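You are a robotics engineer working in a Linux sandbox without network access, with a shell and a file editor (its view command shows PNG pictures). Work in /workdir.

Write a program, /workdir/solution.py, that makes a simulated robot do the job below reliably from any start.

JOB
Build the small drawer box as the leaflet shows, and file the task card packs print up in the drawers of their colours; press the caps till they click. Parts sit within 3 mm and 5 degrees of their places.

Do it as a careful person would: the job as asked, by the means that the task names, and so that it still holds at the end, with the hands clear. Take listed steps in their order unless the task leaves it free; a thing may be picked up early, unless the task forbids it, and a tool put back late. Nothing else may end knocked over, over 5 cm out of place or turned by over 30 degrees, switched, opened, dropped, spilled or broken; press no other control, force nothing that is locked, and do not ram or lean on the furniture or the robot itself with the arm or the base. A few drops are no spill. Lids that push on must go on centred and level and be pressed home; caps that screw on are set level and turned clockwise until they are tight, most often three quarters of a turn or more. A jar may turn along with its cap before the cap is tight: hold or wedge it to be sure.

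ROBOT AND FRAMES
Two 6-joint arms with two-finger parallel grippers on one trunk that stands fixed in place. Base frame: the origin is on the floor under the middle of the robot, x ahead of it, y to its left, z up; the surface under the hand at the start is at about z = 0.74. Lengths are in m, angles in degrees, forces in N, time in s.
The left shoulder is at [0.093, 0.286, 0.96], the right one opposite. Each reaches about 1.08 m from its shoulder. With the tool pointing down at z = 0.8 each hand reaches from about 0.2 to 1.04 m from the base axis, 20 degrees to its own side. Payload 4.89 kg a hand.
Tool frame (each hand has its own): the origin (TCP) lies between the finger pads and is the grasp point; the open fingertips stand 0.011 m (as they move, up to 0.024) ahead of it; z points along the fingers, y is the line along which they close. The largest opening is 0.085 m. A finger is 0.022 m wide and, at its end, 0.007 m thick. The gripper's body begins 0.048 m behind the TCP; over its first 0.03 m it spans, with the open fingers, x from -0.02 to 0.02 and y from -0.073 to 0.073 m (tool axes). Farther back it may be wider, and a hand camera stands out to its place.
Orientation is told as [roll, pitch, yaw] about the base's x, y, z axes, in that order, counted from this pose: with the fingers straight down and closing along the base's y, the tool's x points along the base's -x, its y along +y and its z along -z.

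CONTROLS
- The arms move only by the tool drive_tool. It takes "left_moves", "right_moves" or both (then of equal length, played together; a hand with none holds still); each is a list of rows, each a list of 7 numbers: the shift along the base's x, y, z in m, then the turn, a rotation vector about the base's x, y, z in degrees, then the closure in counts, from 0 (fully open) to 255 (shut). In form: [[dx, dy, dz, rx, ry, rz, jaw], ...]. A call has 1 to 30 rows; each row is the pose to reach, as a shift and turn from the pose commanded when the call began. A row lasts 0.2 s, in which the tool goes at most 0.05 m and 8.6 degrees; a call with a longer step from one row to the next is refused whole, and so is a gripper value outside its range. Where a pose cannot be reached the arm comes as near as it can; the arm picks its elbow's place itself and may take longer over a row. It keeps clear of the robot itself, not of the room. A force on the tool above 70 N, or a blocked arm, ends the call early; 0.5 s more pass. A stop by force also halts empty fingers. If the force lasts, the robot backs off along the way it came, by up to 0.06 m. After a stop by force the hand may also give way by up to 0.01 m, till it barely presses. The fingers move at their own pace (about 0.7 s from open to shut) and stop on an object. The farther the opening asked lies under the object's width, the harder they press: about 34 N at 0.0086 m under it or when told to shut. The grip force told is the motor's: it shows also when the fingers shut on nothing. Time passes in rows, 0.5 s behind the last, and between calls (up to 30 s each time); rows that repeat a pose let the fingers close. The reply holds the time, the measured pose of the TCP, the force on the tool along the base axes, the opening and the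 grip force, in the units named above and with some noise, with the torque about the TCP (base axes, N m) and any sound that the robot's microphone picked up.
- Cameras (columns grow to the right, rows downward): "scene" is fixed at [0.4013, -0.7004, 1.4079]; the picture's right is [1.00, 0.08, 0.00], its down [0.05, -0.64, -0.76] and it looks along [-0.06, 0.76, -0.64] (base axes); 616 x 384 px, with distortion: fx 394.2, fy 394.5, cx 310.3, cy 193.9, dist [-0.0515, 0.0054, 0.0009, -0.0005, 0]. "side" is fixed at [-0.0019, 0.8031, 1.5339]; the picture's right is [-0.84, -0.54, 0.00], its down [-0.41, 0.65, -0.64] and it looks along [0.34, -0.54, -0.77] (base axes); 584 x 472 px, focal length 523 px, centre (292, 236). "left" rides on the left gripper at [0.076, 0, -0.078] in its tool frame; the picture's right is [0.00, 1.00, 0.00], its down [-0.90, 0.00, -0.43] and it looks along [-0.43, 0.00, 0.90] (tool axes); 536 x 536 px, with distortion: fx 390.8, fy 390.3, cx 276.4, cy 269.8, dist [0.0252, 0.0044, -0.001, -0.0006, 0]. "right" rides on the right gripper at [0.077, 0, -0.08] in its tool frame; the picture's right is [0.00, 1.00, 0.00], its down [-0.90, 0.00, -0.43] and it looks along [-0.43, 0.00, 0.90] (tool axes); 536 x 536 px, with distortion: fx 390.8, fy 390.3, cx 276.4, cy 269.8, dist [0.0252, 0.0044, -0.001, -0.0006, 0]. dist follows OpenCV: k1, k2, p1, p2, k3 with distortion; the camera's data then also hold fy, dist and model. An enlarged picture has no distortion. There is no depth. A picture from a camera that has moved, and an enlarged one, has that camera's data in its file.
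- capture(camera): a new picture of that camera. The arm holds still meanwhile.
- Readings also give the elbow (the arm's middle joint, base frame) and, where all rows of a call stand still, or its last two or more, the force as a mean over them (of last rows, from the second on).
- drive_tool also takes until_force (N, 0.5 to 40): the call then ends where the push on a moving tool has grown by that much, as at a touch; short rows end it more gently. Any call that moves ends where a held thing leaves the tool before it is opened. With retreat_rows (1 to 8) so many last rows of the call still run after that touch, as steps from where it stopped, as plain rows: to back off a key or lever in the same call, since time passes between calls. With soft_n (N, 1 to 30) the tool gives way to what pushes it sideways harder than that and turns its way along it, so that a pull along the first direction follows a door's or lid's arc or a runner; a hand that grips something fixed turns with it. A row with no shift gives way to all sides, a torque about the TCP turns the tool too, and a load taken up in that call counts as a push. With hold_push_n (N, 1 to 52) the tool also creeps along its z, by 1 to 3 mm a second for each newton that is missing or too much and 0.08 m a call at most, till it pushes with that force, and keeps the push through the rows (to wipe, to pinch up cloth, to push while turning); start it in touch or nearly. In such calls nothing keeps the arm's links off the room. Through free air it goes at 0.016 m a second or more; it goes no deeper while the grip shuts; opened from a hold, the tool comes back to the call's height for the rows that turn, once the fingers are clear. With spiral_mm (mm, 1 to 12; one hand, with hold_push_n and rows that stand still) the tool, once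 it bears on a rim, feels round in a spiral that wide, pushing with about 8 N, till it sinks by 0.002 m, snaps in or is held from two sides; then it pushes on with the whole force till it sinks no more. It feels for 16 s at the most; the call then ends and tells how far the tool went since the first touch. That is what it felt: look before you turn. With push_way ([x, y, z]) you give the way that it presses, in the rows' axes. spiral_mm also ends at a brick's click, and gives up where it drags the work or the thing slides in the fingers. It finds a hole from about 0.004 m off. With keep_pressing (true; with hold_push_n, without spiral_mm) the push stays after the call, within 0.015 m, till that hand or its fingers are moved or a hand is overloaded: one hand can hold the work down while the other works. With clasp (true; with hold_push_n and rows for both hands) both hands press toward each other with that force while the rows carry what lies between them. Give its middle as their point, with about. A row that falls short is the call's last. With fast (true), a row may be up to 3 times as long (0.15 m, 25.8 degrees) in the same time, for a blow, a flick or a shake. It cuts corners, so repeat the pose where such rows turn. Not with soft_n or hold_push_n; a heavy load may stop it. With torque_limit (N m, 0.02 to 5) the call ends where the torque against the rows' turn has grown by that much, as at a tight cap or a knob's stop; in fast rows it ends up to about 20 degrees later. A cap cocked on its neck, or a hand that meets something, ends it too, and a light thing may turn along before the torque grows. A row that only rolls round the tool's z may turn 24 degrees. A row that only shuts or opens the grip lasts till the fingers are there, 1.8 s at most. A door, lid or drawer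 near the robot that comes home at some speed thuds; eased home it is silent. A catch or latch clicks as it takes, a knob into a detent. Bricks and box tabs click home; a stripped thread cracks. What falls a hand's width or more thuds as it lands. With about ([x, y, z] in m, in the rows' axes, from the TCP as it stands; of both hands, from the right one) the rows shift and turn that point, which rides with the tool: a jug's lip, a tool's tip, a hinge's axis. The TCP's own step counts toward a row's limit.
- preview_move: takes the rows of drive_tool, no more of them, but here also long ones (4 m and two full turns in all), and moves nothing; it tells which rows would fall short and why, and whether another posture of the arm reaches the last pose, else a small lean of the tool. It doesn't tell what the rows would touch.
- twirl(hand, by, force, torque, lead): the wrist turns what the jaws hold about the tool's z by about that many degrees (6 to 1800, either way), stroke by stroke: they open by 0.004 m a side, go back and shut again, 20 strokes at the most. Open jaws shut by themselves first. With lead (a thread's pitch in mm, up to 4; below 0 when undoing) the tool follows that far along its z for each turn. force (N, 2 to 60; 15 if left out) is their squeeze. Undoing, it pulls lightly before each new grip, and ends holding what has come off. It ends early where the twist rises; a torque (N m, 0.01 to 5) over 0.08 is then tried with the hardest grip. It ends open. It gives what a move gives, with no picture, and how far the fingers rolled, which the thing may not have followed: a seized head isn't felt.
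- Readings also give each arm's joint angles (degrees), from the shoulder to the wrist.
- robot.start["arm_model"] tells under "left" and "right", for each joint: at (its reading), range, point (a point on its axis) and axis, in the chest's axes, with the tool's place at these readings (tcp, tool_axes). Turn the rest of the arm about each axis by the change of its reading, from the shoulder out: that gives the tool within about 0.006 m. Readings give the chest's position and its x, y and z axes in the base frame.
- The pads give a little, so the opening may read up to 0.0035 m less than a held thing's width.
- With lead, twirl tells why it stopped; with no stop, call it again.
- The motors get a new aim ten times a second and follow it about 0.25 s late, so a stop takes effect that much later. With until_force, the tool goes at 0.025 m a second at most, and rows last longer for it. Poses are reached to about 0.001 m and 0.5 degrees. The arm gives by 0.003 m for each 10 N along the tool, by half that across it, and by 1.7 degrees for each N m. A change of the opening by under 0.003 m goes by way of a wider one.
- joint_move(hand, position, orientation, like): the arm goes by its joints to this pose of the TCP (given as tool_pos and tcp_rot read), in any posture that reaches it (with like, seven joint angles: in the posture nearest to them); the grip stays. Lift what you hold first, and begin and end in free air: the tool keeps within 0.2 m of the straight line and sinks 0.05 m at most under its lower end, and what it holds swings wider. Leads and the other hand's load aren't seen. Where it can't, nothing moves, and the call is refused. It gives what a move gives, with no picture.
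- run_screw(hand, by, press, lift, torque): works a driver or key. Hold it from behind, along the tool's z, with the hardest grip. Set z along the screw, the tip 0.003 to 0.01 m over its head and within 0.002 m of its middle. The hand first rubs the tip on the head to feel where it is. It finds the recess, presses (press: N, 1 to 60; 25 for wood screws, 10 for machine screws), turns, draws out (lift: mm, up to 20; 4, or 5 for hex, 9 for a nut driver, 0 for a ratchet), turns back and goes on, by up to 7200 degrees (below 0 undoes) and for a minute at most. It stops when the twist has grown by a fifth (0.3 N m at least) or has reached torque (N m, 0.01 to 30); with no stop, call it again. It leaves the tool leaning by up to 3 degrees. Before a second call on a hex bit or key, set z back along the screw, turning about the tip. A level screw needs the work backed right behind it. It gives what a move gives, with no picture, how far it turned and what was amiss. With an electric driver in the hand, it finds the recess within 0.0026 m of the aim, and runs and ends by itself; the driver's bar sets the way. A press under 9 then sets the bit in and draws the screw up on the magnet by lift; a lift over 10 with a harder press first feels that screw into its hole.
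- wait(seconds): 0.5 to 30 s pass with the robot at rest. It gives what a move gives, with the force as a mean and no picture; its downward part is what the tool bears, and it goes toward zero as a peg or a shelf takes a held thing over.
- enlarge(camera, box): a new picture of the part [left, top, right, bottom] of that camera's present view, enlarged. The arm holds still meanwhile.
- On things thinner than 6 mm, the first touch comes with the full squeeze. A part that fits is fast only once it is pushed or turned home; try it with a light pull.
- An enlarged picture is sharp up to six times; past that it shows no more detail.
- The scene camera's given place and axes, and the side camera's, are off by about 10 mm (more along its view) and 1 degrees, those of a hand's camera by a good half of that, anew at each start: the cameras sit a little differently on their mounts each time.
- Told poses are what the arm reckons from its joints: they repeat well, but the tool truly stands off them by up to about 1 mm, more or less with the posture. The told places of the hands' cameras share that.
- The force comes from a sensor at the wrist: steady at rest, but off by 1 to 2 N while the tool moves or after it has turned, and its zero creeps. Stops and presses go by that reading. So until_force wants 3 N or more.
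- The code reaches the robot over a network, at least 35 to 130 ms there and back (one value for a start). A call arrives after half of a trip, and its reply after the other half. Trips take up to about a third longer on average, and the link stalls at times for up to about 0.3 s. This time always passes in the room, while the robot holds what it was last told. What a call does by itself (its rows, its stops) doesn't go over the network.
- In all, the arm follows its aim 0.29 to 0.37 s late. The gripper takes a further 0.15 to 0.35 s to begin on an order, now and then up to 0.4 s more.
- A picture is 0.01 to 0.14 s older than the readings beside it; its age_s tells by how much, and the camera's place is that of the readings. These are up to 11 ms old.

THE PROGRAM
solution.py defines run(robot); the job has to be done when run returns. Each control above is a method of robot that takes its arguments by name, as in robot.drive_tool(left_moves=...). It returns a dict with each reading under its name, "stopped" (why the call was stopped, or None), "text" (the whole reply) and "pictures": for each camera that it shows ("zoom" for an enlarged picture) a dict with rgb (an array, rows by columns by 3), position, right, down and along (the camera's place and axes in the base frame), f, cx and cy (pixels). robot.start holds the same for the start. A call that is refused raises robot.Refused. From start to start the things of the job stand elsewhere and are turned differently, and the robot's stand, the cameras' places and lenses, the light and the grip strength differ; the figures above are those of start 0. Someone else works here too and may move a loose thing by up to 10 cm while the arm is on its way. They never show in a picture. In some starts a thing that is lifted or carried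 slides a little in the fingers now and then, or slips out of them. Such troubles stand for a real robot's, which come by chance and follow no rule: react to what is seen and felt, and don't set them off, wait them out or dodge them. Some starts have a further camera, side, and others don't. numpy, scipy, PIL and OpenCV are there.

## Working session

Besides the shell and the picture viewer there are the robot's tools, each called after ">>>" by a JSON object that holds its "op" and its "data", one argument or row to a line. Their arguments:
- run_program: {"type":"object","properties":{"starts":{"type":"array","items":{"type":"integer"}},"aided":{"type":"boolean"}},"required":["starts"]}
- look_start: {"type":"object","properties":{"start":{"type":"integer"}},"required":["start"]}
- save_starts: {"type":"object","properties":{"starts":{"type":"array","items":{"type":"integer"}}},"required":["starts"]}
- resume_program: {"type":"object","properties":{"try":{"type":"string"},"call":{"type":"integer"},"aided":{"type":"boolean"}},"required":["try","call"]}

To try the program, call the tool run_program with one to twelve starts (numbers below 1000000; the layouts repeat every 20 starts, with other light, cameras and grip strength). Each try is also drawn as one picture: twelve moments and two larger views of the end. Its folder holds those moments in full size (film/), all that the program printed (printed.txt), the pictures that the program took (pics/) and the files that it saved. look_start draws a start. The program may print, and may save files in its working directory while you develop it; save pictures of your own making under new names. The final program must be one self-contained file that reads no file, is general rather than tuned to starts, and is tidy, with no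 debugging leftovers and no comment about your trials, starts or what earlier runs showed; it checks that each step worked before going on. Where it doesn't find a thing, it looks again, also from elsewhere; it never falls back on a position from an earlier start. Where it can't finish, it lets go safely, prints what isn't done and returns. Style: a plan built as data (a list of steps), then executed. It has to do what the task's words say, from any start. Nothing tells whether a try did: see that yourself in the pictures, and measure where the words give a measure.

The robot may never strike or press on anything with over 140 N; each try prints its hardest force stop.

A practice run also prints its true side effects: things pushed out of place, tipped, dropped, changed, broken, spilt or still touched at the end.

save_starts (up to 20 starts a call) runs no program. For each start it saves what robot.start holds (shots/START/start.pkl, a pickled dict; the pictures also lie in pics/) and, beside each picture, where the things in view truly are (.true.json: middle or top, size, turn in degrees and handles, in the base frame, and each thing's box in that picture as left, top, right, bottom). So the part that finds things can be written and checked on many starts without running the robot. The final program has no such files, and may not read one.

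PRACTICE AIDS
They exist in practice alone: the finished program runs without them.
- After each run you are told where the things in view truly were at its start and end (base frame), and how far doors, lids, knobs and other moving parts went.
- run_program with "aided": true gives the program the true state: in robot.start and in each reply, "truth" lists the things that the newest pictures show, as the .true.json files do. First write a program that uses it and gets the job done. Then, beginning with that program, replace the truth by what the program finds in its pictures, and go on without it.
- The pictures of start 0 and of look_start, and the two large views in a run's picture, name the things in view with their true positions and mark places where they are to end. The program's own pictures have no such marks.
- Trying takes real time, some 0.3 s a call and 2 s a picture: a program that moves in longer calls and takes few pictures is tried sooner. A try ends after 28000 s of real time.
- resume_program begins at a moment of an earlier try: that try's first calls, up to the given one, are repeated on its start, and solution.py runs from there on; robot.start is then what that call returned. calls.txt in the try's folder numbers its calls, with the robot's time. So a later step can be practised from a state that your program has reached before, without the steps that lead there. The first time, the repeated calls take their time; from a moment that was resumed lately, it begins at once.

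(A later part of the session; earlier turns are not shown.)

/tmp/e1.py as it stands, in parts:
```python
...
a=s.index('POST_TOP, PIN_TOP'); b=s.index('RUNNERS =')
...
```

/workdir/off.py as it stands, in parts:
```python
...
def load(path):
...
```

```bash
cd /workdir && cat devtail.py build.sh lg.sh ed.py sf.py mock.py; ls runs | tail -20
```

```text
# ======== development only
import pickle, time, traceback, os, sys
np.set_printoptions(precision=1,suppress=True,linewidth=170)
def vec(T): return np.r_[T[:3,3],rotation_of(T)]
LOG=open('log.txt','w',buffering=1)
def log(*a): print(*a,file=LOG)
os.makedirs('v',exist_ok=True)
_T=Counter(); _N=Counter(); RESUME=None; LAX=False
_n=[0]; _truth=[None]; _calls=[0]
_vi=View.__init__
def _init(self,hand,picture):
    _vi(self,hand,picture); self.n=-1
    if 'position' in picture:
        self.n=_n[0]; _n[0]+=1
        pic={k:v for k,v in picture.items() if k!='rgb'}; pic['png']=cv2.imencode('.jpg',np.asarray(picture['rgb']),[1,98,cv2.IMWRITE_JPEG_SAMPLING_FACTOR,cv2.IMWRITE_JPEG_SAMPLING_FACTOR_444])[1]
        pickle.dump(dict(hand=hand.name,pose=hand.pose,gap=hand.gap,picture=pic,truth=_truth[0]),open(f'v/{self.n}.pkl','wb'))
View.__init__=_init
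_fit=fit; _k=[0]
KINDS={'frame':FRAME,'side':SIDE,'back':BACK,'drawer':DRAWER,'pack':PACK,'plate':PLATE,'cap':CAP}
def _name(shape): return next((n for n,k in KINDS.items() if k.shape is shape),None)
def fit(shape,guess,views,spread,others=(),**kw):
    r=_fit(shape,guess,views,spread,others,**kw); nm=_name(shape)
    if views and views[0].n>=0 and not (sys._getframe(1).f_code.co_name=='measure' and sys._getframe(2).f_locals.get('found') and r.support<.85):
        _k[0]+=1
        pickle.dump(dict(name=nm or vars(shape),guess=guess,views=[v.n for v in views],spread=spread,kw=kw,others=[(s.solids,p) for s,p in others],pose=r.pose),open(f'v/f{_k[0]}.pkl','wb'))
        pickle.dump({h.name:(h.mount,h.white) for h in _B[0].hands},open('v/hands.pkl','wb'))
        f=sys._getframe(1)
        while f.f_code.co_name in ('<genexpr>','settle','confirm','<listcomp>'): f=f.f_back
        log(f'  fit{_k[0]} {f.f_code.co_name} {nm} v{[v.n for v in views]} s={r.support:.2f} n={sum(len(m[1]) for m in r.matches)} d={vec(inverse(guess)@r.pose)} at {r.pose[:3,3]}')
    return r
_ag=agreement
def agreement(*a):
    r=_ag(*a); log(f'    agree {r:.2f}'); return r
class Spy:
    def __init__(s,r):
        s.r=r; s.start=r.start; s.Refused=r.Refused
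        if RESUME: s.start=dict(r.start,pictures={n:s.capture(camera=n)['pictures'][n] for n in ('left','right')})
    def __getattr__(s,n):
        def call(**kw):
            _calls[0]+=1
            t=time.time(); r=getattr(s.r,n)(**kw); _T[n]+=time.time()-t; _N[n]+=1; _truth[0]=r.get('truth',_truth[0])
            if n=='drive_tool':
                h='left' if 'left_moves' in kw else 'right'; o={k:v for k,v in kw.items() if 'moves' not in k}
                f=sys._getframe(1)
                while f.f_code.co_name in ('drive','move','grip'): f=f.f_back
                extra={k:v for k,v in r.items() if 'sound' in k or 'hear' in k}
                log(f"    #{_calls[0]} {f.f_code.co_name} {h[0]} {np.array(r[h+'_tool_pos'])*1000} F{np.array(r[h+'_wrist_force'])} g{r[h+'_finger_gap']*1000:.1f}",o or '',(r['stopped'] or '')[:90],extra or '',[l for l in r['text'].split('\n') if any(w in l for w in ('click','thud','sound'))] or '')
            if n=='preview_move' and 'fall short' in r['text']: log('    PREVIEW',list(kw),len(list(kw.values())[0]),r['text'][:400].replace('\n',' | '))
            return r
        return call
def _save(b,text):
    if b.site is not None and not any(h.load for h in b.hands) and not os.path.exists(f'v/{text}.state'): pickle.dump(dict(parts=[(t.offset,b.parts.index(t.carrier) if t.carrier in b.parts else None,t.lost) for t in b.parts],hands=[(h.mount,h.white,h.jaw) for h in b.hands],leaflet=b.leaflet.pose,boards=[(t.name,t.kind.bounds,t.pose) for t in b.boards],site=b.site,area=b.area),open(f'v/{text}.state','wb'))
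def _load(b,run,text):
    d=pickle.load(open(f'/workdir/runs/{run}/v/{text}.state','rb'))
    for t,(o,c,l) in zip(b.parts,d['parts']): t.offset,t.carrier,t.lost=o,None if c is None else b.parts[c],l
    for h,x in zip(b.hands,d['hands']): h.mount,h.white,h.jaw=x
    b.leaflet=Thing(LEAFLET,offset=d['leaflet'],lost=False); b.boards=[fixture(*x) for x in d['boards']]; b.site,b.area=d['site'],d['area']
_B=[None]; _mp=make_plan; _run=run
def make_plan(bench):
    _B[0]=bench; plan=_mp(bench); t0=time.time()
    def wrapped(step):
        def action(*a):
            log(f'STEP {step.text} t={time.time()-t0:.0f} cpu={time.process_time():.0f} call={_calls[0]}')
            _save(bench,_calls[0])
            try: return step.action(*a)
            except Exception as e:
                log('  FAIL',step.text,':',repr(e),[f'{f.name}:{f.lineno}' for f in traceback.extract_tb(e.__traceback__)[1:]])
                if not (LAX and 'sit in its place' in str(e)): raise
        return Step(step.text,action,step.done,step.arguments)
    if RESUME:
        _load(bench,*RESUME)
    return [wrapped(s) for s in plan if not any(w in s.text for w in SKIP)]
def run(robot):
    t0=time.time()
    try: _run(Spy(robot))
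    except Exception as e: print(repr(e)); log(traceback.format_exc())
    log(f'END t={time.time()-t0:.0f} cpu={time.process_time():.0f} pics={_n[0]}',{k:(_N[k],round(v)) for k,v in _T.items()})
#!/bin/bash
# usage: build.sh final | build.sh dev "skip1,skip2"
cd /workdir; cat src/*.py > solution.py
if [ "$1" != final ]; then cat devtail.py >> solution.py; echo "SKIP=[w for w in '$2'.split(',') if w]" >> solution.py; [ -f extra.py ] && cat extra.py >> solution.py; fi
python3 -m py_compile solution.py && wc -l solution.py
#!/bin/bash
# lg.sh START "from step text" [max lines]
f=$(ls -d /workdir/runs/*_start$1 | tail -1)/log.txt
sed -n "/STEP.*$2/,\$p" $f | sed -E 's/  +/ /g; s/\[ /[/g; s/ \]/]/g; s/\{.until_force.: ([0-9]+)\}/uf\1/; s/stopped in row [0-9]+ \([a-z]+ hand\): /STOP /' | cut -c1-170 | head -n ${3:-150}
import glob
def sub(old,new,count=1):
    hits=[p for p in glob.glob('/workdir/src/*.py') if old in open(p).read()]
    assert len(hits)>=1,('missing',old)
    if count==1: assert len(hits)==1 and open(hits[0]).read().count(old)==1,('ambiguous',old)
    for p in hits: s=open(p).read(); open(p,'w').write(s.replace(old,new))
def redef(name,new):
    "replace a top-level function or a method by name"
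    import re
    for p in glob.glob('/workdir/src/*.py'):
        L=open(p).read().split('\n')
        for i,l in enumerate(L):
            m=re.match(r'( *)def '+name+r'\(',l)
            if m:
                ind=len(m.group(1)); j=i+1
                while j<len(L) and (not L[j].strip() or len(L[j])-len(L[j].lstrip())>ind): j+=1
                if new.strip():
                    while not L[j-1].strip(): j-=1
                open(p,'w').write('\n'.join(L[:i]+(new.strip('\n').split('\n') if new.strip() else [])+L[j:])); return
    raise KeyError(name)
# sf.py RUN fit numbers... : draws fits ; vN draws plain view
exec(open('/workdir/off.py').read())
KINDS={'frame':FRAME,'side':SIDE,'back':BACK,'drawer':DRAWER,'pack':PACK,'plate':PLATE,'cap':CAP}
def rundir(r): return sorted(glob.glob(f'/workdir/runs/{r}*'))[-1] if not r.startswith('s') else sorted(glob.glob(f'/workdir/runs/*_start{r[1:]}'))[-1]
def getview(R,n):
    d=pickle.load(open(f'{R}/v/{n}.pkl','rb')); h=fake(d['hand']); h.pose,h.gap=d['pose'],d['gap']
    try: h.mount,h.white=pickle.load(open(f'{R}/v/hands.pkl','rb'))[h.name]
    except FileNotFoundError: pass
    v=View(h,dict(d['picture'],rgb=cv2.imdecode(d['picture']['png'],1))); v.truth=d['truth']; v.n=n; return v
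def getfit(R,k):
    f=pickle.load(open(f'{R}/v/f{k}.pkl','rb')); f['views']=[getview(R,n) for n in f['views']]
    if isinstance(f['name'],str): f['shape']=KINDS[f['name']].shape
    else: f['shape']=Shape([],[]); f['shape'].__dict__.update(f['name'])
    f['others']=[(Shape(s,[]),p) for s,p in f['others']]; return f
def refit(f,**kw): return fit(f['shape'],f['guess'],f['views'],kw.get('spread',f['spread']),f['others'],**f['kw'])
def show(v,f=None,pose=None,S=536,label=''):
    sc=S/536; im=cv2.resize((255*(v.rgb/255)**.7).astype('u1')[:,:,::-1],(S,S),interpolation=cv2.INTER_CUBIC if sc>=1 else cv2.INTER_AREA)
    if f:
        _,px,nn=edge_samples(f['shape'],f['pose'] if pose is None else pose,v,f['others'],True)
        if len(px):
            off=np.abs(v.edge_table(px,nn,5)[0][:,10])
            for p,o in zip(px,off): cv2.circle(im,tuple(int(round(x*16)) for x in (p+.5)*sc-.5),14,(0,255,0) if o<1.2 else (0,0,255),-1,16,4)
    cv2.putText(im,f'{label} v{v.n}',(4,16),0,.5,(0,255,255),1,16); return im
if __name__=='__main__':
    import os
    R=rundir(sys.argv[1]); ims=[]; S=int(os.environ.get('S',500))
    for a in sys.argv[2:]:
        if a[0]=='v': ims.append(show(getview(R,int(a[1:])),S=S))
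        else: f=getfit(R,int(a)); ims+=[show(v,f,S=S,label='f'+a) for v in f['views']]
    sheet(ims,min(len(ims),1610//S))
exec(open('off.py').read())
import traceback
class R:
    class Refused(Exception): pass
    def __init__(s): s.start=pickle.load(open('shots/0/start.pkl','rb')); s.st=dict(s.start); s.rows=0
    def preview_move(s,**k): return {'text':''}
    def drive_tool(s,**k):
        n='left' if 'left_moves' in k else 'right'; rows=np.array(k[n+'_moves']); r=rows[-1]; s.rows+=len(rows)
        assert np.linalg.norm(np.diff(np.vstack([[0,0,0],rows[:,:3]]),axis=0),axis=1).max()<=0.05
        Rs=Rotation.from_rotvec(np.vstack([[0,0,0],rows[:,3:6]]),degrees=True); assert np.degrees((Rs[1:]*Rs[:-1].inv()).magnitude()).max()<=8.6
        s.st[n+'_tool_pos']=np.array(s.st[n+'_tool_pos'])+r[:3]
        s.st[n+'_tcp_rot']=(Rs[-1]*Rotation.from_euler('xyz',s.st[n+'_tcp_rot'],degrees=True)).as_euler('xyz',degrees=True)
        g=np.interp(r[6],[0,60,130,200,255],[85.3,65.2,42.3,18.4,0])
        if r[6]==255:
            g=s.st[n+'_finger_gap']*1000; f=sys._getframe(1)
            while f and not isinstance(f.f_locals.get('grip'),Grip): f=f.f_back
            if f: g=f.f_locals['grip'].width-1
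        s.st[n+'_finger_gap']=g/1000; s.st['heard']='snap' if k.get('until_force')==14 else None; return s.st
def state(s):
    r=R(); b=Bench(r); d=pickle.load(open(f'st/{s}.pkl','rb'))
    for t,p in zip(b.parts,d['parts']): t.put(p)
    fx=[fixture(*f) for f in d['fix']]; b.leaflet,b.boards=fx[0],fx[1:]
    b.area=table_area(b); return r,b
Hand.look=lambda s,p=None: types.SimpleNamespace(hand=s)
Bench.confirm=lambda *a,**k: True
Bench.check_load=lambda *a,**k: True
fit=lambda shape,guess,*a,**k: Fit(guess,1.0)
def plan_view(b,S=.4):
    im=np.full((int(760*S),int(1320*S),3),200,'u1'); P=lambda p: np.int32(np.c_[700-p[:,1],920-p[:,0]]*S)
    col={'green':(0,160,0),'yellow':(0,210,240),'pink':(160,100,240),'blue':(230,140,40),None:(70,20,20)}
    for t in b.boards: cv2.fillConvexPoly(im,cv2.convexHull(P(t.hull())),(140,180,210))
    L=apply(b.leaflet.pose,patch(b.leaflet.kind.bounds[:,0],b.leaflet.kind.bounds[:,1],0,5)); cv2.fillConvexPoly(im,cv2.convexHull(P(L[L[:,2]>740])),(255,255,255))
    cv2.polylines(im,[P(b.area[:,0])],True,(90,90,90))
    for t in b.parts: cv2.fillConvexPoly(im,cv2.convexHull(P(t.hull())),col[t.colour])
    if b.site is not None: cv2.polylines(im,[cv2.convexHull(P(apply(b.site,corners(LANE))))],True,(0,0,255))
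    return im
if __name__=='__main__':
    ims=[]
    for s in map(int,sys.argv[1:]):
        r,b=state(s); t0=time.time(); out=''
        try: b.site=choose_site(b); out=[t.name for t in in_lane(b,b.site)]
        except Setback as e: print(e)
        ims.append(plan_view(b))
        for st in make_plan(b)[3:]:
            try: st.action(b,*st.arguments)
            except Exception as e: print(s,"FAIL",st.text,repr(e),[vec(a.pose) for a in st.arguments if isinstance(a,Thing)],vec(b.frame.pose)); break
        print(s,out,'rows',r.rows,'cpu',round(time.time()-t0))
    sheet(ims,3)
009_start4
010_start0
011_start0
012_start0
013_start0
014_start8
015_start8
016_start8
017_start8
018_start8
019_start8
020_start8
021_start8
022_start8
023_start0
023_start1
023_start13
023_start2
023_start4
023_start7
```

```bash
cd /workdir && cat off.py; for s in 0 1 2 4 7 13; do echo == $s; grep -E "FAIL|END" runs/023_start$s/log.txt | cut -c1-230; done
```

```text
import glob, pickle, types, time, sys
for f in sorted(glob.glob('/workdir/src/*.py')): exec(compile(open(f).read(),f,'exec'))
np.set_printoptions(precision=2,suppress=True,linewidth=170)
def fake(name):
    h=Hand.__new__(Hand); h.name=name; h.side=1 if name=='left' else -1; h.base=np.array([60.,420*h.side]); h.mount=CAMERA_MOUNT; h.zoom=1.; h.white=np.ones(3); h.gap=85.3; h.pose=np.eye(4); return h
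def load(path):
    H={n:fake(n) for n in ('left','right')}; V=[]
    for d in pickle.load(open(path,'rb')):
        if 'tp' in d:
            h=H[d['arm']]; h.pose=shift(*d['tp']*1000); h.pose[:3,:3]=d['tR']; v=View(h,d)
        else:
            h=H[d['hand']]; h.pose=d['pose']; h.gap=d['gap']; v=View(h,d['picture'])
            if 'mount' in d: h.mount,h.white=d['mount'],d['white']
        v.truth=d.get('truth'); v.d=d; V.append(v)
    return H,V
def vec(T): return np.r_[T[:3,3],rotation_of(T)]
def draw(view,items,scale=1,crop=None,gamma=0.8):
    im=(255*(view.rgb/255)**gamma).astype('u1')[:,:,::-1]; o=np.zeros(2)
    if crop:
        c=view.project(apply(items[0][1],items[0][0].points.mean(0))); o=np.clip(c-crop/2,0,536-crop).astype(int); im=im[o[1]:o[1]+crop,o[0]:o[0]+crop]
    im=cv2.resize(im,None,fx=scale,fy=scale,interpolation=cv2.INTER_CUBIC)
    for sh,T in items:
        for p in edge_samples(sh,T,view,(),True)[1]:
            cv2.circle(im,tuple(int(round(x*16)) for x in (p-o+.5)*scale-.5),12,(0,0,255),-1,16,4)
    return im
def sheet(ims,n,out='/workdir/v/a.jpg'):
    ims=list(ims)+[np.zeros_like(ims[0])]*(-len(ims)%n)
    cv2.imwrite(out,np.vstack([np.hstack(ims[i:i+n]) for i in range(0,len(ims),n)]),[1,93])
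== 0
  FAIL slide in side panel 1 : Setback('the side panel sticks in its grooves') ['fit_panel:1412']
  FAIL file yellow pack 2 : Setback('the yellow drawer is not where it was') ['file_pack:1437', 'lose:1106']
  FAIL file pink pack 1 : Setback('something slipped out of the right hand') ['file_pack:1433', 'travel:939', 'route:956', 'drive:165']
  FAIL lay the blue drawer before the box : Setback('the blue drawer is not where it was seen') ['stage_drawer:1422', 'fetch:1258', 'lay_aside:1247', 'take:1093', 'lose:1106']
  FAIL lay the blue drawer before the box : Setback('the blue drawer does not lie where it was put') ['stage_drawer:1422', 'lay_down:1243', 'lose:1106']
  FAIL file blue pack 2 : Setback('the blue drawer is not where it was') ['file_pack:1437', 'lose:1106']
  FAIL file blue pack 2 : Setback('the blue drawer is not where it was') ['file_pack:1437', 'lose:1106']
  FAIL file blue pack 2 : Setback('the blue drawer is not where it was') ['file_pack:1437', 'lose:1106']
  FAIL file blue pack 2 : Setback('the blue drawer is not where it was') ['file_pack:1437', 'lose:1106']
  FAIL slide in the blue drawer : Setback('the frame is not where it was') ['slide_drawer:1476', 'enter_drawer:1453', 'prepare:1282', 'measure_frame:1275', 'lose:1106']
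  FAIL find what has moved : Setback('the frame is not to be seen') ['find_strays:1378', 'find_again:1037']
  FAIL find what has moved : Setback('the frame is not to be seen') ['find_strays:1378', 'find_again:1037']
  FAIL find what has moved : Setback('the frame is not to be seen') ['find_strays:1378', 'find_again:1037']
  FAIL find what has moved : Setback('the frame is not to be seen') ['find_strays:1378', 'find_again:1037']
  FAIL find what has moved : Setback('the frame is not to be seen') ['find_strays:1378', 'find_again:1037']
END t=1912 cpu=118 pics=275 {'drive_tool': (591, 1425), 'capture': (182, 201), 'preview_move': (135, 57), 'enlarge': (93, 96)}
== 1
  FAIL slide in the back panel : Setback('the back panel sticks in its grooves') ['fit_panel:1412']
  FAIL slide in side panel 2 : Setback('something slipped out of the right hand') ['fit_panel:1401', 'travel:939', 'route:956', 'drive:165']
  FAIL file green pack 1 : Setback('the green drawer is not where it was') ['file_pack:1437', 'lose:1106']
  FAIL file green pack 1 : Setback('the green pack is not where it was seen') ['file_pack:1432', 'fetch:1256', 'take:1093', 'lose:1106']
  FAIL slide in the green drawer : Setback('the right hand fell short') ['slide_drawer:1476', 'enter_drawer:1455', 'fetch:1256', 'take:1092', 'approach:1069', 'travel:939', 'route:956', 'drive:163']
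  FAIL slide in the green drawer : Setback('the right hand fell short') ['slide_drawer:1476', 'enter_drawer:1455', 'fetch:1256', 'take:1092', 'approach:1069', 'travel:939', 'route:956', 'drive:163']
  FAIL slide in the green drawer : Setback('the right hand fell short') ['slide_drawer:1476', 'enter_drawer:1453', 'prepare:1281', 'choose:1062', 'allows:933', 'make_way:930', 'route:956', 'drive:163']
  FAIL slide in the green drawer : Setback('the right hand fell short') ['slide_drawer:1476', 'enter_drawer:1453', 'prepare:1281', 'choose:1062', 'allows:933', 'make_way:930', 'route:956', 'drive:163']
  FAIL slide in the green drawer : Setback('the right hand fell short') ['slide_drawer:1476', 'enter_drawer:1453', 'prepare:1281', 'choose:1062', 'allows:933', 'make_way:930', 'route:956', 'drive:163']
  FAIL take the hands away : Setback('the right hand fell short') ['clear_hands:1516', 'route:956', 'drive:163']
END t=761 cpu=67 pics=91 {'drive_tool': (240, 544), 'capture': (47, 56), 'preview_move': (57, 28), 'enlarge': (44, 46)}
== 2
  FAIL slide in the green drawer : Setback('the left hand fell short') ['slide_drawer:1476', 'enter_drawer:1465', 'move:172', 'drive:163']
  FAIL slide in the green drawer : Setback('the frame is not where it was') ['slide_drawer:1476', 'enter_drawer:1453', 'prepare:1282', 'measure_frame:1275', 'lose:1106']
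  FAIL slide in the green drawer : Setback('the green drawer catches at the opening') ['slide_drawer:1476', 'enter_drawer:1466']
  FAIL find what has moved : Setback('the green drawer is not to be seen') ['find_strays:1378', 'find_again:1037']
  FAIL lay the green drawer before the box : Setback('the left hand fell short') ['stage_drawer:1422', 'lay_down:1238', 'move:172', 'drive:163']
  FAIL slide in the green drawer : Setback('the frame is not where it was') ['slide_drawer:1476', 'enter_drawer:1453', 'prepare:1282', 'measure_frame:1275', 'lose:1106']
  FAIL slide in the green drawer : Setback('the green drawer catches at the opening') ['slide_drawer:1476', 'enter_drawer:1466']
END t=1320 cpu=107 pics=168 {'drive_tool': (404, 954), 'capture': (91, 109), 'preview_move': (74, 42), 'enlarge': (77, 85)}
== 4
  FAIL slide in the back panel : Setback('the back panel sticks in its grooves') ['fit_panel:1412']
  FAIL file green pack 2 : Setback('the green drawer is not where it was') ['file_pack:1437', 'lose:1106']
  FAIL file green pack 2 : Setback('the green drawer is not where it was') ['file_pack:1437', 'lose:1106']
  FAIL slide in the green drawer : Setback('the right hand fell short') ['slide_drawer:1476', 'enter_drawer:1455', 'fetch:1256', 'take:1092', 'approach:1069', 'travel:939', 'route:956', 'drive:163']
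  FAIL slide in the green drawer : Setback('the right hand fell short') ['slide_drawer:1476', 'enter_drawer:1455', 'fetch:1256', 'take:1092', 'approach:1069', 'travel:939', 'route:956', 'drive:163']
  FAIL slide in the green drawer : Setback('the right hand fell short') ['slide_drawer:1476', 'enter_drawer:1455', 'fetch:1256', 'take:1092', 'approach:1069', 'travel:939', 'route:956', 'drive:163']
  FAIL slide in the green drawer : Setback('the right hand fell short') ['slide_drawer:1476', 'enter_drawer:1455', 'fetch:1256', 'take:1092', 'approach:1069', 'travel:939', 'route:956', 'drive:163']
  FAIL slide in the green drawer : Setback('the right hand fell short') ['slide_drawer:1476', 'enter_drawer:1455', 'fetch:1256', 'take:1092', 'approach:1069', 'travel:939', 'route:956', 'drive:163']
END t=798 cpu=58 pics=94 {'drive_tool': (244, 587), 'capture': (45, 52), 'preview_move': (60, 27), 'enlarge': (49, 51)}
== 7
  FAIL stand the frame with its front to the robot : Setback('the cap is not where it was seen') ['stand_frame:1386', 'clear_lane:1269', 'lay_aside:1247', 'take:1093', 'lose:1106']
  FAIL stand the frame with its front to the robot : Setback('the left hand fell short') ['stand_frame:1386', 'clear_lane:1269', 'lay_aside:1251', 'lay_down:1238', 'move:172', 'drive:163']
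  FAIL stand the frame with its front to the robot : Setback('the left hand fell short') ['stand_frame:1386', 'clear_lane:1269', 'lay_aside:1251', 'lay_down:1238', 'move:172', 'drive:163']
  FAIL stand the frame with its front to the robot : Setback('the left hand fell short') ['stand_frame:1386', 'clear_lane:1269', 'lay_aside:1251', 'lay_down:1238', 'move:172', 'drive:163']
  FAIL stand the frame with its front to the robot : Setback('the cap is not where it was seen') ['stand_frame:1386', 'clear_lane:1269', 'lay_aside:1247', 'take:1093', 'lose:1106']
END t=424 cpu=53 pics=54 {'drive_tool': (117, 264), 'capture': (37, 46), 'preview_move': (26, 21), 'enlarge': (17, 18)}
== 13
  FAIL find the parts : Setback('a cap is not to be seen') ['survey:1365']
  FAIL find the parts : Setback('a cap is not to be seen') ['survey:1365']
  FAIL find the parts : Setback('the right hand fell short') ['survey:1354', 'overview:1025', 'travel:939', 'route:956', 'drive:163']
  FAIL find the parts : Setback('the right hand fell short') ['survey:1354', 'overview:1025', 'travel:939', 'route:956', 'drive:163']
  FAIL find the parts : Setback('the right hand fell short') ['survey:1354', 'overview:1025', 'travel:939', 'route:956', 'drive:163']
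END t=442 cpu=52 pics=80 {'drive_tool': (101, 265), 'capture': (58, 69), 'preview_move': (22, 13), 'enlarge': (22, 22)}
```

View /workdir/start0/pics/000_side.png

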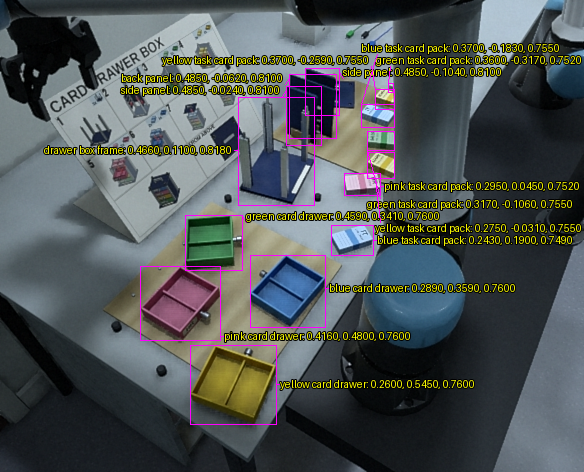

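```bash
cd /workdir && ./lg.sh 4 "slide in the green" 45; echo ======; ./lg.sh 1 "slide in the green" 40; ls runs/023_start4; grep -n "" runs/023_start4/calls.txt | tail -5 | cut -c1-400
```

```text
STEP slide in the green drawer t=675 cpu=52 call=335
 PREVIEW ['right_moves'] 6 right hand would fall short: row 3, 4, 5, 6 (row 3: the arm would meet the other arm; short by 0.003 m and 6.0 degrees; another posture of the 
 PREVIEW ['right_moves'] 5 right hand would fall short: row 3, 4, 5 (row 3: the arm would meet the other arm; short by 0.018 m and 41.0 degrees; another posture of the ar
 #338 route r [330.4 -620.1 1079.9] F[-0.4 0.6 -1.2] g84.8 
 #339 route r [330.5 -620.3 1079.9] F[-0.3 0.3 -1.] g84.8 
 #341 route l [560.3 248.2 1039.7] F[1.4 0.1 0.7] g85.3 
 #344 route l [419.2 167.3 1040.3] F[1. 0.2 -1.3] g85.3 
 fit103 measure_frame frame v[85, 84] s=0.94 n=1493 d=[-0.1 -0.1 -0.5 -0. 0. 0.1] at [438.5 181.1 739.9]
 agree 0.97
 #346 route l [329.8 620.2 1079.9] F[-0.2 -0.4 -0.3] g85.3 
 #348 route r [259.3 -13.7 1080.2] F[-7.2 2.3 -1.1] g84.8 
 FAIL slide in the green drawer : Setback('the right hand fell short') ['slide_drawer:1476', 'enter_drawer:1455', 'fetch:1256', 'take:1092', 'approach:1069', 'travel:939'
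STEP slide in the green drawer t=699 cpu=53 call=348
 PREVIEW ['right_moves'] 3 right hand would fall short: row 1, 2, 3 (row 1: the arm would meet the other arm; short by 0.079 m and 12.0 degrees; another posture of the ar
 PREVIEW ['right_moves'] 3 right hand would fall short: row 1, 2, 3 (row 1: the arm would meet the other arm; short by 0.079 m and 10.0 degrees; another posture of the ar
 #351 route r [330.4 -620. 1079.8] F[0. 0.6 -1.] g84.8 
 #353 route l [560.3 247.8 1039.9] F[1.5 0.3 1.] g85.3 
 #356 route l [418.9 167.5 1040.6] F[0.7 0.3 -0.5] g85.3 
 fit104 measure_frame frame v[87, 86] s=0.94 n=1500 d=[0.3 -0.2 0.1 -0.1 -0.1 0.] at [438.4 180.8 739.9]
 agree 0.95
 #358 route l [330. 619.7 1079.6] F[0.3 -0.3 -0.9] g85.3 
 #360 route r [259.9 -13.8 1080.3] F[-7.1 2.2 -1.2] g84.8 
 FAIL slide in the green drawer : Setback('the right hand fell short') ['slide_drawer:1476', 'enter_drawer:1455', 'fetch:1256', 'take:1092', 'approach:1069', 'travel:939'
STEP slide in the green drawer t=723 cpu=54 call=360
 PREVIEW ['right_moves'] 3 right hand would fall short: row 1, 2, 3 (row 1: the arm would meet the other arm; short by 0.078 m and 10.0 degrees; another posture of the ar
 PREVIEW ['right_moves'] 3 right hand would fall short: row 1, 2, 3 (row 1: the arm would meet the other arm; short by 0.078 m and 11.0 degrees; another posture of the ar
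 #363 route r [329.3 -619.9 1080.1] F[0.2 0.5 -1.2] g84.8 
 #365 route l [559.9 248.1 1039.8] F[1. 0.3 0.] g85.3 
 #368 route l [418.8 166.5 1039.9] F[1. 0.9 -0.5] g85.3 
 fit105 measure_frame frame v[89, 88] s=0.96 n=1537 d=[-0.2 -0.1 0.4 -0.1 -0. -0.1] at [438.4 181.1 740.4]
 agree 0.97
 #370 route l [329.9 620.1 1080.3] F[0.6 -0.1 -0.4] g85.3 
 #372 route r [258. 18.7 1079.9] F[-7.1 3.1 -1.2] g84.8 
 FAIL slide in the green drawer : Setback('the right hand fell short') ['slide_drawer:1476', 'enter_drawer:1455', 'fetch:1256', 'take:1092', 'approach:1069', 'travel:939'
STEP slide in the green drawer t=747 cpu=56 call=372
 PREVIEW ['right_moves'] 3 right hand would fall short: row 1, 2, 3 (row 1: the arm would meet the other arm; short by 0.074 m and 10.0 degrees; another posture of the ar
 PREVIEW ['right_moves'] 3 right hand would fall short: row 1, 2, 3 (row 1: the arm would meet the other arm; short by 0.074 m and 10.0 degrees; another posture of the ar
 #375 route r [330.2 -620.1 1079.9] F[-0.2 0.5 -1.3] g84.8 
 #377 route l [559.7 247.9 1039.7] F[1.2 0.1 0.8] g85.3 
 #380 route l [419.1 167.1 1040.4] F[0.8 0.3 -1.2] g85.3 
 fit106 measure_frame frame v[91, 90] s=0.95 n=1503 d=[0.2 -0.1 -0.4 -0.1 -0. 0.1] at [438.4 180.9 740.]
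 agree 0.96
 #382 route l [329.8 620.5 1080.] F[0.6 -0.6 -0.4] g85.3 
 #384 route r [257.3 18.2 1080.] F[-7.1 2.8 -1.6] g84.8 
 FAIL slide in the green drawer : Setback('the right hand fell short') ['slide_drawer:1476', 'enter_drawer:1455', 'fetch:1256', 'take:1092', 'approach:1069', 'travel:939'
======
STEP slide in the green drawer t=725 cpu=64 call=362
 #365 route r [504.7 -5.3 1039.4] F[0.8 1. -1.] g84.7 
 #368 route r [404.6 8.5 1039.9] F[0.8 0.1 -0.8] g84.7 
 fit101 measure_frame frame v[87, 88] s=0.94 n=1211 d=[0. -0.2 -0.5 -0. -0. -0.1] at [429.7 -1.9 739.7]
 agree 0.94
 #371 route r [272.5 2.8 1040.1] F[1. 0.4 0.5] g84.7 
 FAIL slide in the green drawer : Setback('the right hand fell short') ['slide_drawer:1476', 'enter_drawer:1455', 'fetch:1256', 'take:1092', 'approach:1069', 'travel:939'
STEP slide in the green drawer t=739 cpu=66 call=371
 #374 route r [446.7 -23.3 1040.] F[0.6 1.4 1.2] g84.7 
 PREVIEW ['right_moves'] 2 right hand would fall short: row 2 (row 2: the arm would meet the other arm; short by 0.03 m and 9.0 degrees; no clear posture reaches the last
 #378 route r [433.7 133.8 1040.1] F[0.4 0.4 -0.2] g84.7 
 fit102 measure_frame frame v[89, 90] s=0.96 n=1499 d=[-0. 0.5 0.5 0. 0. 0.] at [430.2 -1.8 740.2]
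 agree 0.94
 #381 route r [338.9 72.1 1039.9] F[0.5 0.1 0.7] g84.7 
 FAIL slide in the green drawer : Setback('the right hand fell short') ['slide_drawer:1476', 'enter_drawer:1455', 'fetch:1256', 'take:1092', 'approach:1069', 'travel:939'
STEP slide in the green drawer t=754 cpu=67 call=381
 PREVIEW ['right_moves'] 3 right hand would fall short: row 1, 2 (row 1: the arm would meet the other arm; short by 0.056 m and 11.0 degrees; another posture of the arm r
 #383 route r [339.1 72.5 1041.9] F[0.4 0.1 0.5] g84.7 
 FAIL slide in the green drawer : Setback('the right hand fell short') ['slide_drawer:1476', 'enter_drawer:1453', 'prepare:1281', 'choose:1062', 'allows:933', 'make_way:9
STEP slide in the green drawer t=756 cpu=67 call=383
 PREVIEW ['right_moves'] 3 right hand would fall short: row 1, 2, 3 (row 1: the arm would meet the other arm; short by 0.062 m and 12.0 degrees; another posture of the ar
 #385 route r [339.1 72.5 1041.9] F[0.3 0.3 0.3] g84.7 
 FAIL slide in the green drawer : Setback('the right hand fell short') ['slide_drawer:1476', 'enter_drawer:1453', 'prepare:1281', 'choose:1062', 'allows:933', 'make_way:9
STEP slide in the green drawer t=758 cpu=67 call=385
 PREVIEW ['right_moves'] 3 right hand would fall short: row 1, 2, 3 (row 1: the arm would meet the other arm; short by 0.062 m and 12.0 degrees; another posture of the ar
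 #387 route r [339.1 72.5 1041.9] F[0.3 0.2 0.4] g84.7 
 FAIL slide in the green drawer : Setback('the right hand fell short') ['slide_drawer:1476', 'enter_drawer:1453', 'prepare:1281', 'choose:1062', 'allows:933', 'make_way:9
STEP take the hands away t=759 cpu=67 call=387
 #388 route r [339.1 72.5 1041.9] F[0.2 0.2 0.4] g84.7 
 FAIL take the hands away : Setback('the right hand fell short') ['clear_hands:1516', 'route:956', 'drive:163']
END t=761 cpu=67 pics=91 {'drive_tool': (240, 544), 'capture': (47, 56), 'preview_move': (57, 28), 'enlarge': (44, 46)}
calls.txt
film
film.png
log.txt
pics
printed.txt
solution.py
v
394:394 733.0 s drive_tool
395:395 733.1 s preview_move
396:396 738.5 s drive_tool
397:397 744.5 s drive_tool
398:398 746.7 s drive_tool
```

```bash
cd /workdir && grep -h PREVIEW runs/023_start*/log.txt | sed -E 's/.*\(row [0-9]+: //; s/short by.*degrees//' | sort | uniq -c | sort -rn | head; python3 - <<'E'
import pickle,numpy as np
np.set_printoptions(precision=4,suppress=True)
for s in (0,1,4):
    d=pickle.load(open(f'shots/{s}/start.pkl','rb'))
    if s==0: print(d.keys())
    am=d['arm_model']
    for k in ('left','right'):
        print(s,k,am[k] if s==0 else [j['point'] for j in am[k]['joints']][:2] if 'joints' in am[k] else '')
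    print(d['left_joint angles'] if 'left_joint angles' in d else '')
E
```

```text
     14 the arm would meet the other arm;  about the base axes)
     13 the arm would meet the other arm; ; no clear posture reaches the last pose from here)
     13 the arm would meet the other arm; ; another posture of the arm reaches the last pose)
      3 the arm would meet the robot's body;  about the base axes)
dict_keys(['stopped', 'text', 't', 'left_tool_pos', 'left_tcp_rot', 'left_wrist_force', 'left_ft_torque', 'left_finger_gap', 'left_grasp_force', 'left_joint angles', 'left_elbow', 'right_tool_pos', 'right_tcp_rot', 'right_wrist_force', 'right_ft_torque', 'right_finger_gap', 'right_grasp_force', 'right_joint angles', 'right_elbow', 'chest position', 'chest axes', 'pictures', 'arm_model'])
0 left {'at': [-13.7, 9.03, 0.0, 90.97, 99.98, 90.0, -13.7], 'range': [[-170.0, 170.0], [-95.0, 112.0], [0.0, 0.0], [2.0, 164.0], [-66.0, 273.0], [-170.0, 170.0], [-175.0, 175.0]], 'point': [[0.06, 0.42, 0.0], [0.0927, 0.2859, 0.0], [0.0927, 0.2859, 0.0], [0.1265, 0.429, 0.4197], [0.5015, 0.5204, 0.3516], [0.5316, 0.3971, 0.3516], [0.6287, 0.4207, 0.2516]], 'axis': [[0.0, 0.0, -1.0], [-0.2369, 0.9715, 0.0], [0.0, 0.0, 0.0], [-0.2369, 0.9715, 0.0], [0.2369, -0.9715, 0.0], [0.9715, 0.2369, -0.0004], [0.0004, 0.0002, 1.0]], 'slides': [False, False, False, False, False, False, False], 'tcp': [0.6287, 0.4207, 0.1096], 'tool_axes': [[-1.0, -0.0001, 0.0004], [-0.0001, 1.0, -0.0002], [-0.0004, -0.0002, -1.0]]}
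0 right {'at': [21.2, 12.66, 0.0, 84.63, 97.3, 89.98, 21.28], 'range': [[-170.0, 170.0], [-95.0, 112.0], [0.0, 0.0], [2.0, 164.0], [-66.0, 273.0], [-170.0, 170.0], [-175.0, 175.0]], 'point': [[0.06, -0.42, 0.0], [0.0101, -0.2913, 0.0], [0.0101, -0.2913, 0.0], [0.1443, -0.3798, 0.4147], [0.5068, -0.2392, 0.365], [0.4609, -0.1208, 0.365], [0.5542, -0.0846, 0.265]], 'axis': [[0.0, 0.0, 1.0], [-0.3616, 0.9323, 0.0], [0.0, 0.0, 0.0], [-0.3616, 0.9323, 0.0], [0.3616, -0.9323, 0.0], [-0.9323, -0.3616, -0.0003], [0.0001, 0.0005, -1.0]], 'slides': [False, False, False, False, False, False, False], 'tcp': [0.5542, -0.0845, 0.123], 'tool_axes': [[-1.0, 0.0015, -0.0001], [0.0015, 1.0, 0.0005], [0.0001, 0.0005, -1.0]]}
[-13.7, 9.0, 0.0, 91.0, 100.0, 90.0, -13.7]
1 left 
1 right 
[8.0, -1.0, 0.0, 100.8, 99.8, 90.2, 8.5]
4 left 
4 right 
[-27.6, -13.3, 0.0, 117.1, 103.8, 90.0, -27.6]
```

View /workdir/runs/023_start1/film.png

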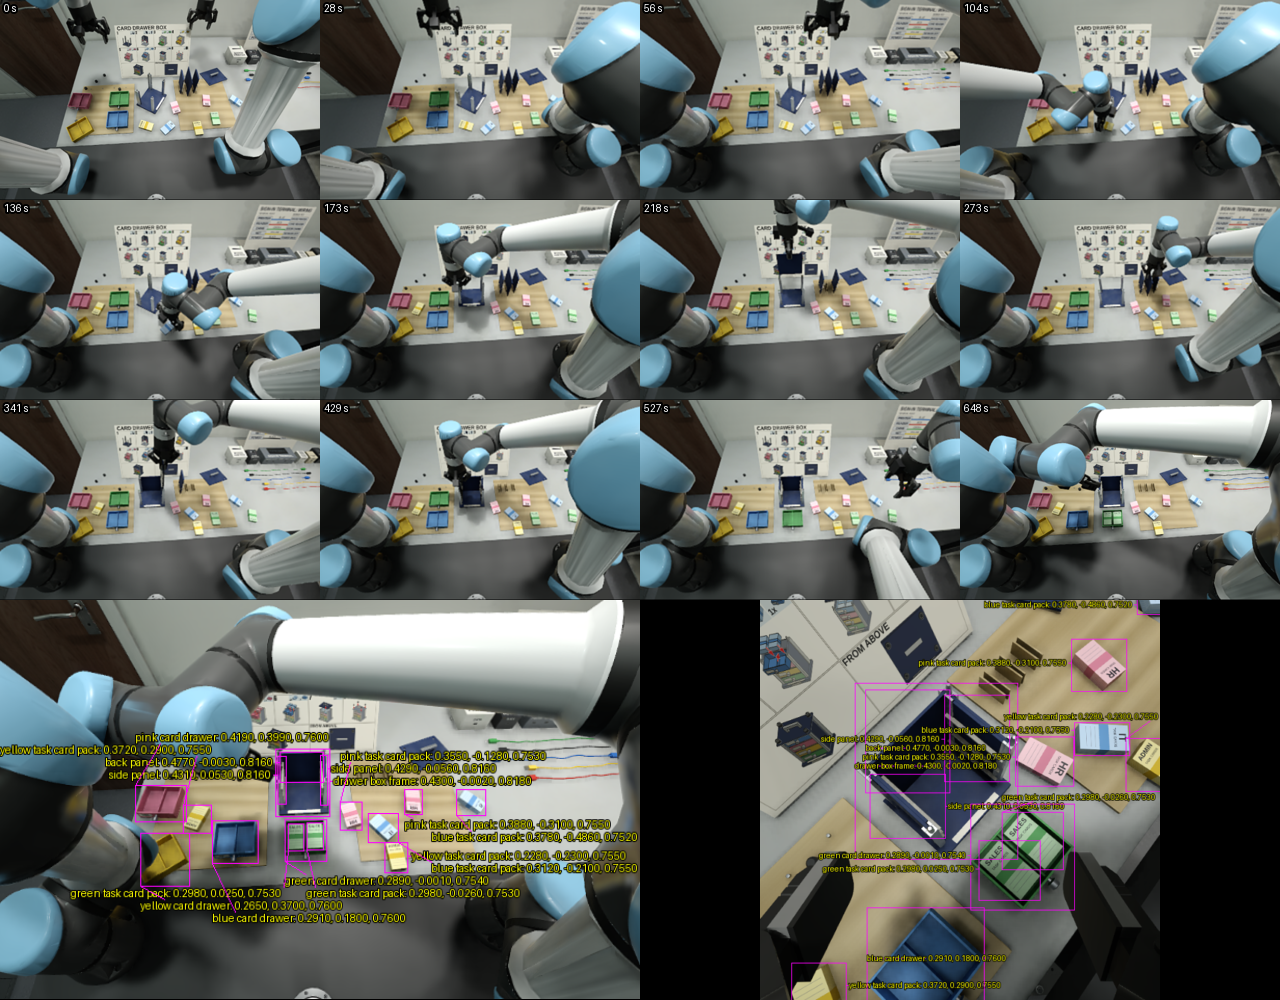

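```bash
cd /workdir && python3 - <<'E'
import pickle,numpy as np,cv2
ims=[]
for s in range(20):
    d=pickle.load(open(f'shots/{s}/start.pkl','rb'))
    p=d['pictures']['scene']; im=cv2.resize(np.asarray(p['rgb'])[:,:,::-1],(400,250)); cv2.putText(im,str(s),(4,16),0,.6,(0,255,255),2); ims.append(im)
    print(s,np.round(p['position'],2),np.round(d['pictures']['side']['position'],2) if 'side' in d['pictures'] else '',d['left_tool_pos'],d['right_tool_pos'],d['arm_model']['left']['point'][0],d['chest position'])
cv2.imwrite('v/a.jpg',np.vstack([np.hstack(ims[i:i+4]) for i in range(0,20,4)]))
E
```

```text
0 [ 0.4  -0.7   1.41] [-0.    0.8   1.53] [0.6287, 0.4206, 1.0697] [0.5542, -0.0845, 1.0831] [0.06, 0.42, 0.0] [-0.0, 0.0, 0.96]
1 [-0.01 -0.01  1.48] [ 0.24 -0.85  1.53] [0.5151, 0.2213, 1.0762] [0.696, -0.2753, 1.0083] [0.06, 0.42, 0.0] [0.0001, -0.0001, 0.96]
2 [0.71 0.6  1.69] [0.11 0.18 1.89] [0.5654, 0.3775, 1.0226] [0.5878, -0.1157, 1.0184] [0.06, 0.42, 0.0] [0.0, -0.0001, 0.9602]
3 [ 0.15 -0.62  1.41] [-0.11 -1.22  1.78] [0.5474, 0.4632, 1.0258] [0.5535, -0.0917, 1.0408] [0.06, 0.42, 0.0] [0.0, 0.0001, 0.96]
4 [0.24 1.   1.44] [0.09 0.07 1.87] [0.462, 0.4787, 1.0382] [0.56, -0.0369, 1.0325] [0.06, 0.42, 0.0] [0.0, 0.0001, 0.9599]
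5 [0.1  0.09 1.84] [ 0.8  -0.88  1.81] [0.5477, 0.3771, 1.0362] [0.5341, -0.17, 1.038] [0.06, 0.42, 0.0] [0.0, -0.0002, 0.96]
6 [-0.02  0.83  1.58] [0.88 0.74 1.58] [0.5621, 0.3748, 1.0532] [0.6112, -0.1428, 1.0719] [0.06, 0.42, 0.0] [-0.0, -0.0001, 0.96]
7 [0.18 0.82 1.6 ] [ 0.63 -1.09  2.19] [0.5652, 0.2642, 1.0809] [0.6853, -0.2099, 1.0184] [0.06, 0.42, 0.0] [-0.0, -0.0002, 0.9601]
8 [0.01 0.75 1.52] [0.92 0.91 1.44] [0.6373, 0.4222, 1.0725] [0.6162, -0.158, 1.0749] [0.06, 0.42, 0.0] [0.0001, 0.0002, 0.9602]
9 [ 0.16 -0.08  1.83] [0.49 0.77 1.52] [0.6537, 0.2056, 1.0406] [0.636, -0.2927, 1.002] [0.06, 0.42, 0.0] [-0.0, -0.0002, 0.9599]
10 [0.9  0.65 1.6 ] [ 0.16 -0.14  1.86] [0.5409, 0.242, 1.1085] [0.5933, -0.1835, 1.0056] [0.06, 0.42, 0.0] [0.0002, 0.0, 0.96]
11 [0.82 0.39 1.62] [0.06 0.12 1.83] [0.5175, 0.2158, 1.0924] [0.5861, -0.2402, 1.0856] [0.06, 0.42, 0.0] [0.0, -0.0001, 0.96]
12 [ 0.16 -0.77  1.52] [0.25 0.78 1.52] [0.6361, 0.2265, 1.0103] [0.6628, -0.4505, 1.029] [0.06, 0.42, 0.0] [-0.0001, -0.0001, 0.9599]
13 [-0.08  0.8   1.46] [-0.   -0.64  1.45] [0.4952, 0.3759, 1.001] [0.5569, -0.0635, 1.0602] [0.06, 0.42, 0.0] [0.0, 0.0001, 0.9601]
14 [ 0.84 -0.5   1.74] [0.11 0.1  1.92] [0.5747, 0.1578, 1.0657] [0.5234, -0.4368, 1.0759] [0.06, 0.42, 0.0] [0.0, 0.0001, 0.9599]
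15 [ 0.   -0.72  1.42] [0.01 0.65 1.42] [0.5858, 0.2451, 1.0121] [0.5568, -0.2217, 1.0512] [0.06, 0.42, 0.0] [-0.0, -0.0001, 0.9601]
16 [0.91 0.58 1.62] [ 0.14 -0.04  1.87] [0.5183, 0.2133, 1.1055] [0.5394, -0.3053, 1.0395] [0.06, 0.42, 0.0] [-0.0, 0.0, 0.96]
17 [0.88 0.6  1.55] [-0.21  1.28  2.02] [0.5083, 0.2372, 1.0872] [0.5893, -0.1288, 1.0669] [0.06, 0.42, 0.0] [0.0002, 0.0002, 0.9599]
18 [0.96 0.96 1.94] [0.19 0.06 1.86] [0.4603, 0.425, 1.0888] [0.5534, -0.0878, 1.0277] [0.06, 0.42, 0.0] [0.0001, 0.0001, 0.96]
19 [ 0.17 -0.81  1.54] [0.2  0.27 1.86] [0.6792, 0.3245, 1.0574] [0.5969, -0.2932, 1.0775] [0.06, 0.42, 0.0] [0.0001, 0.0001, 0.96]
```

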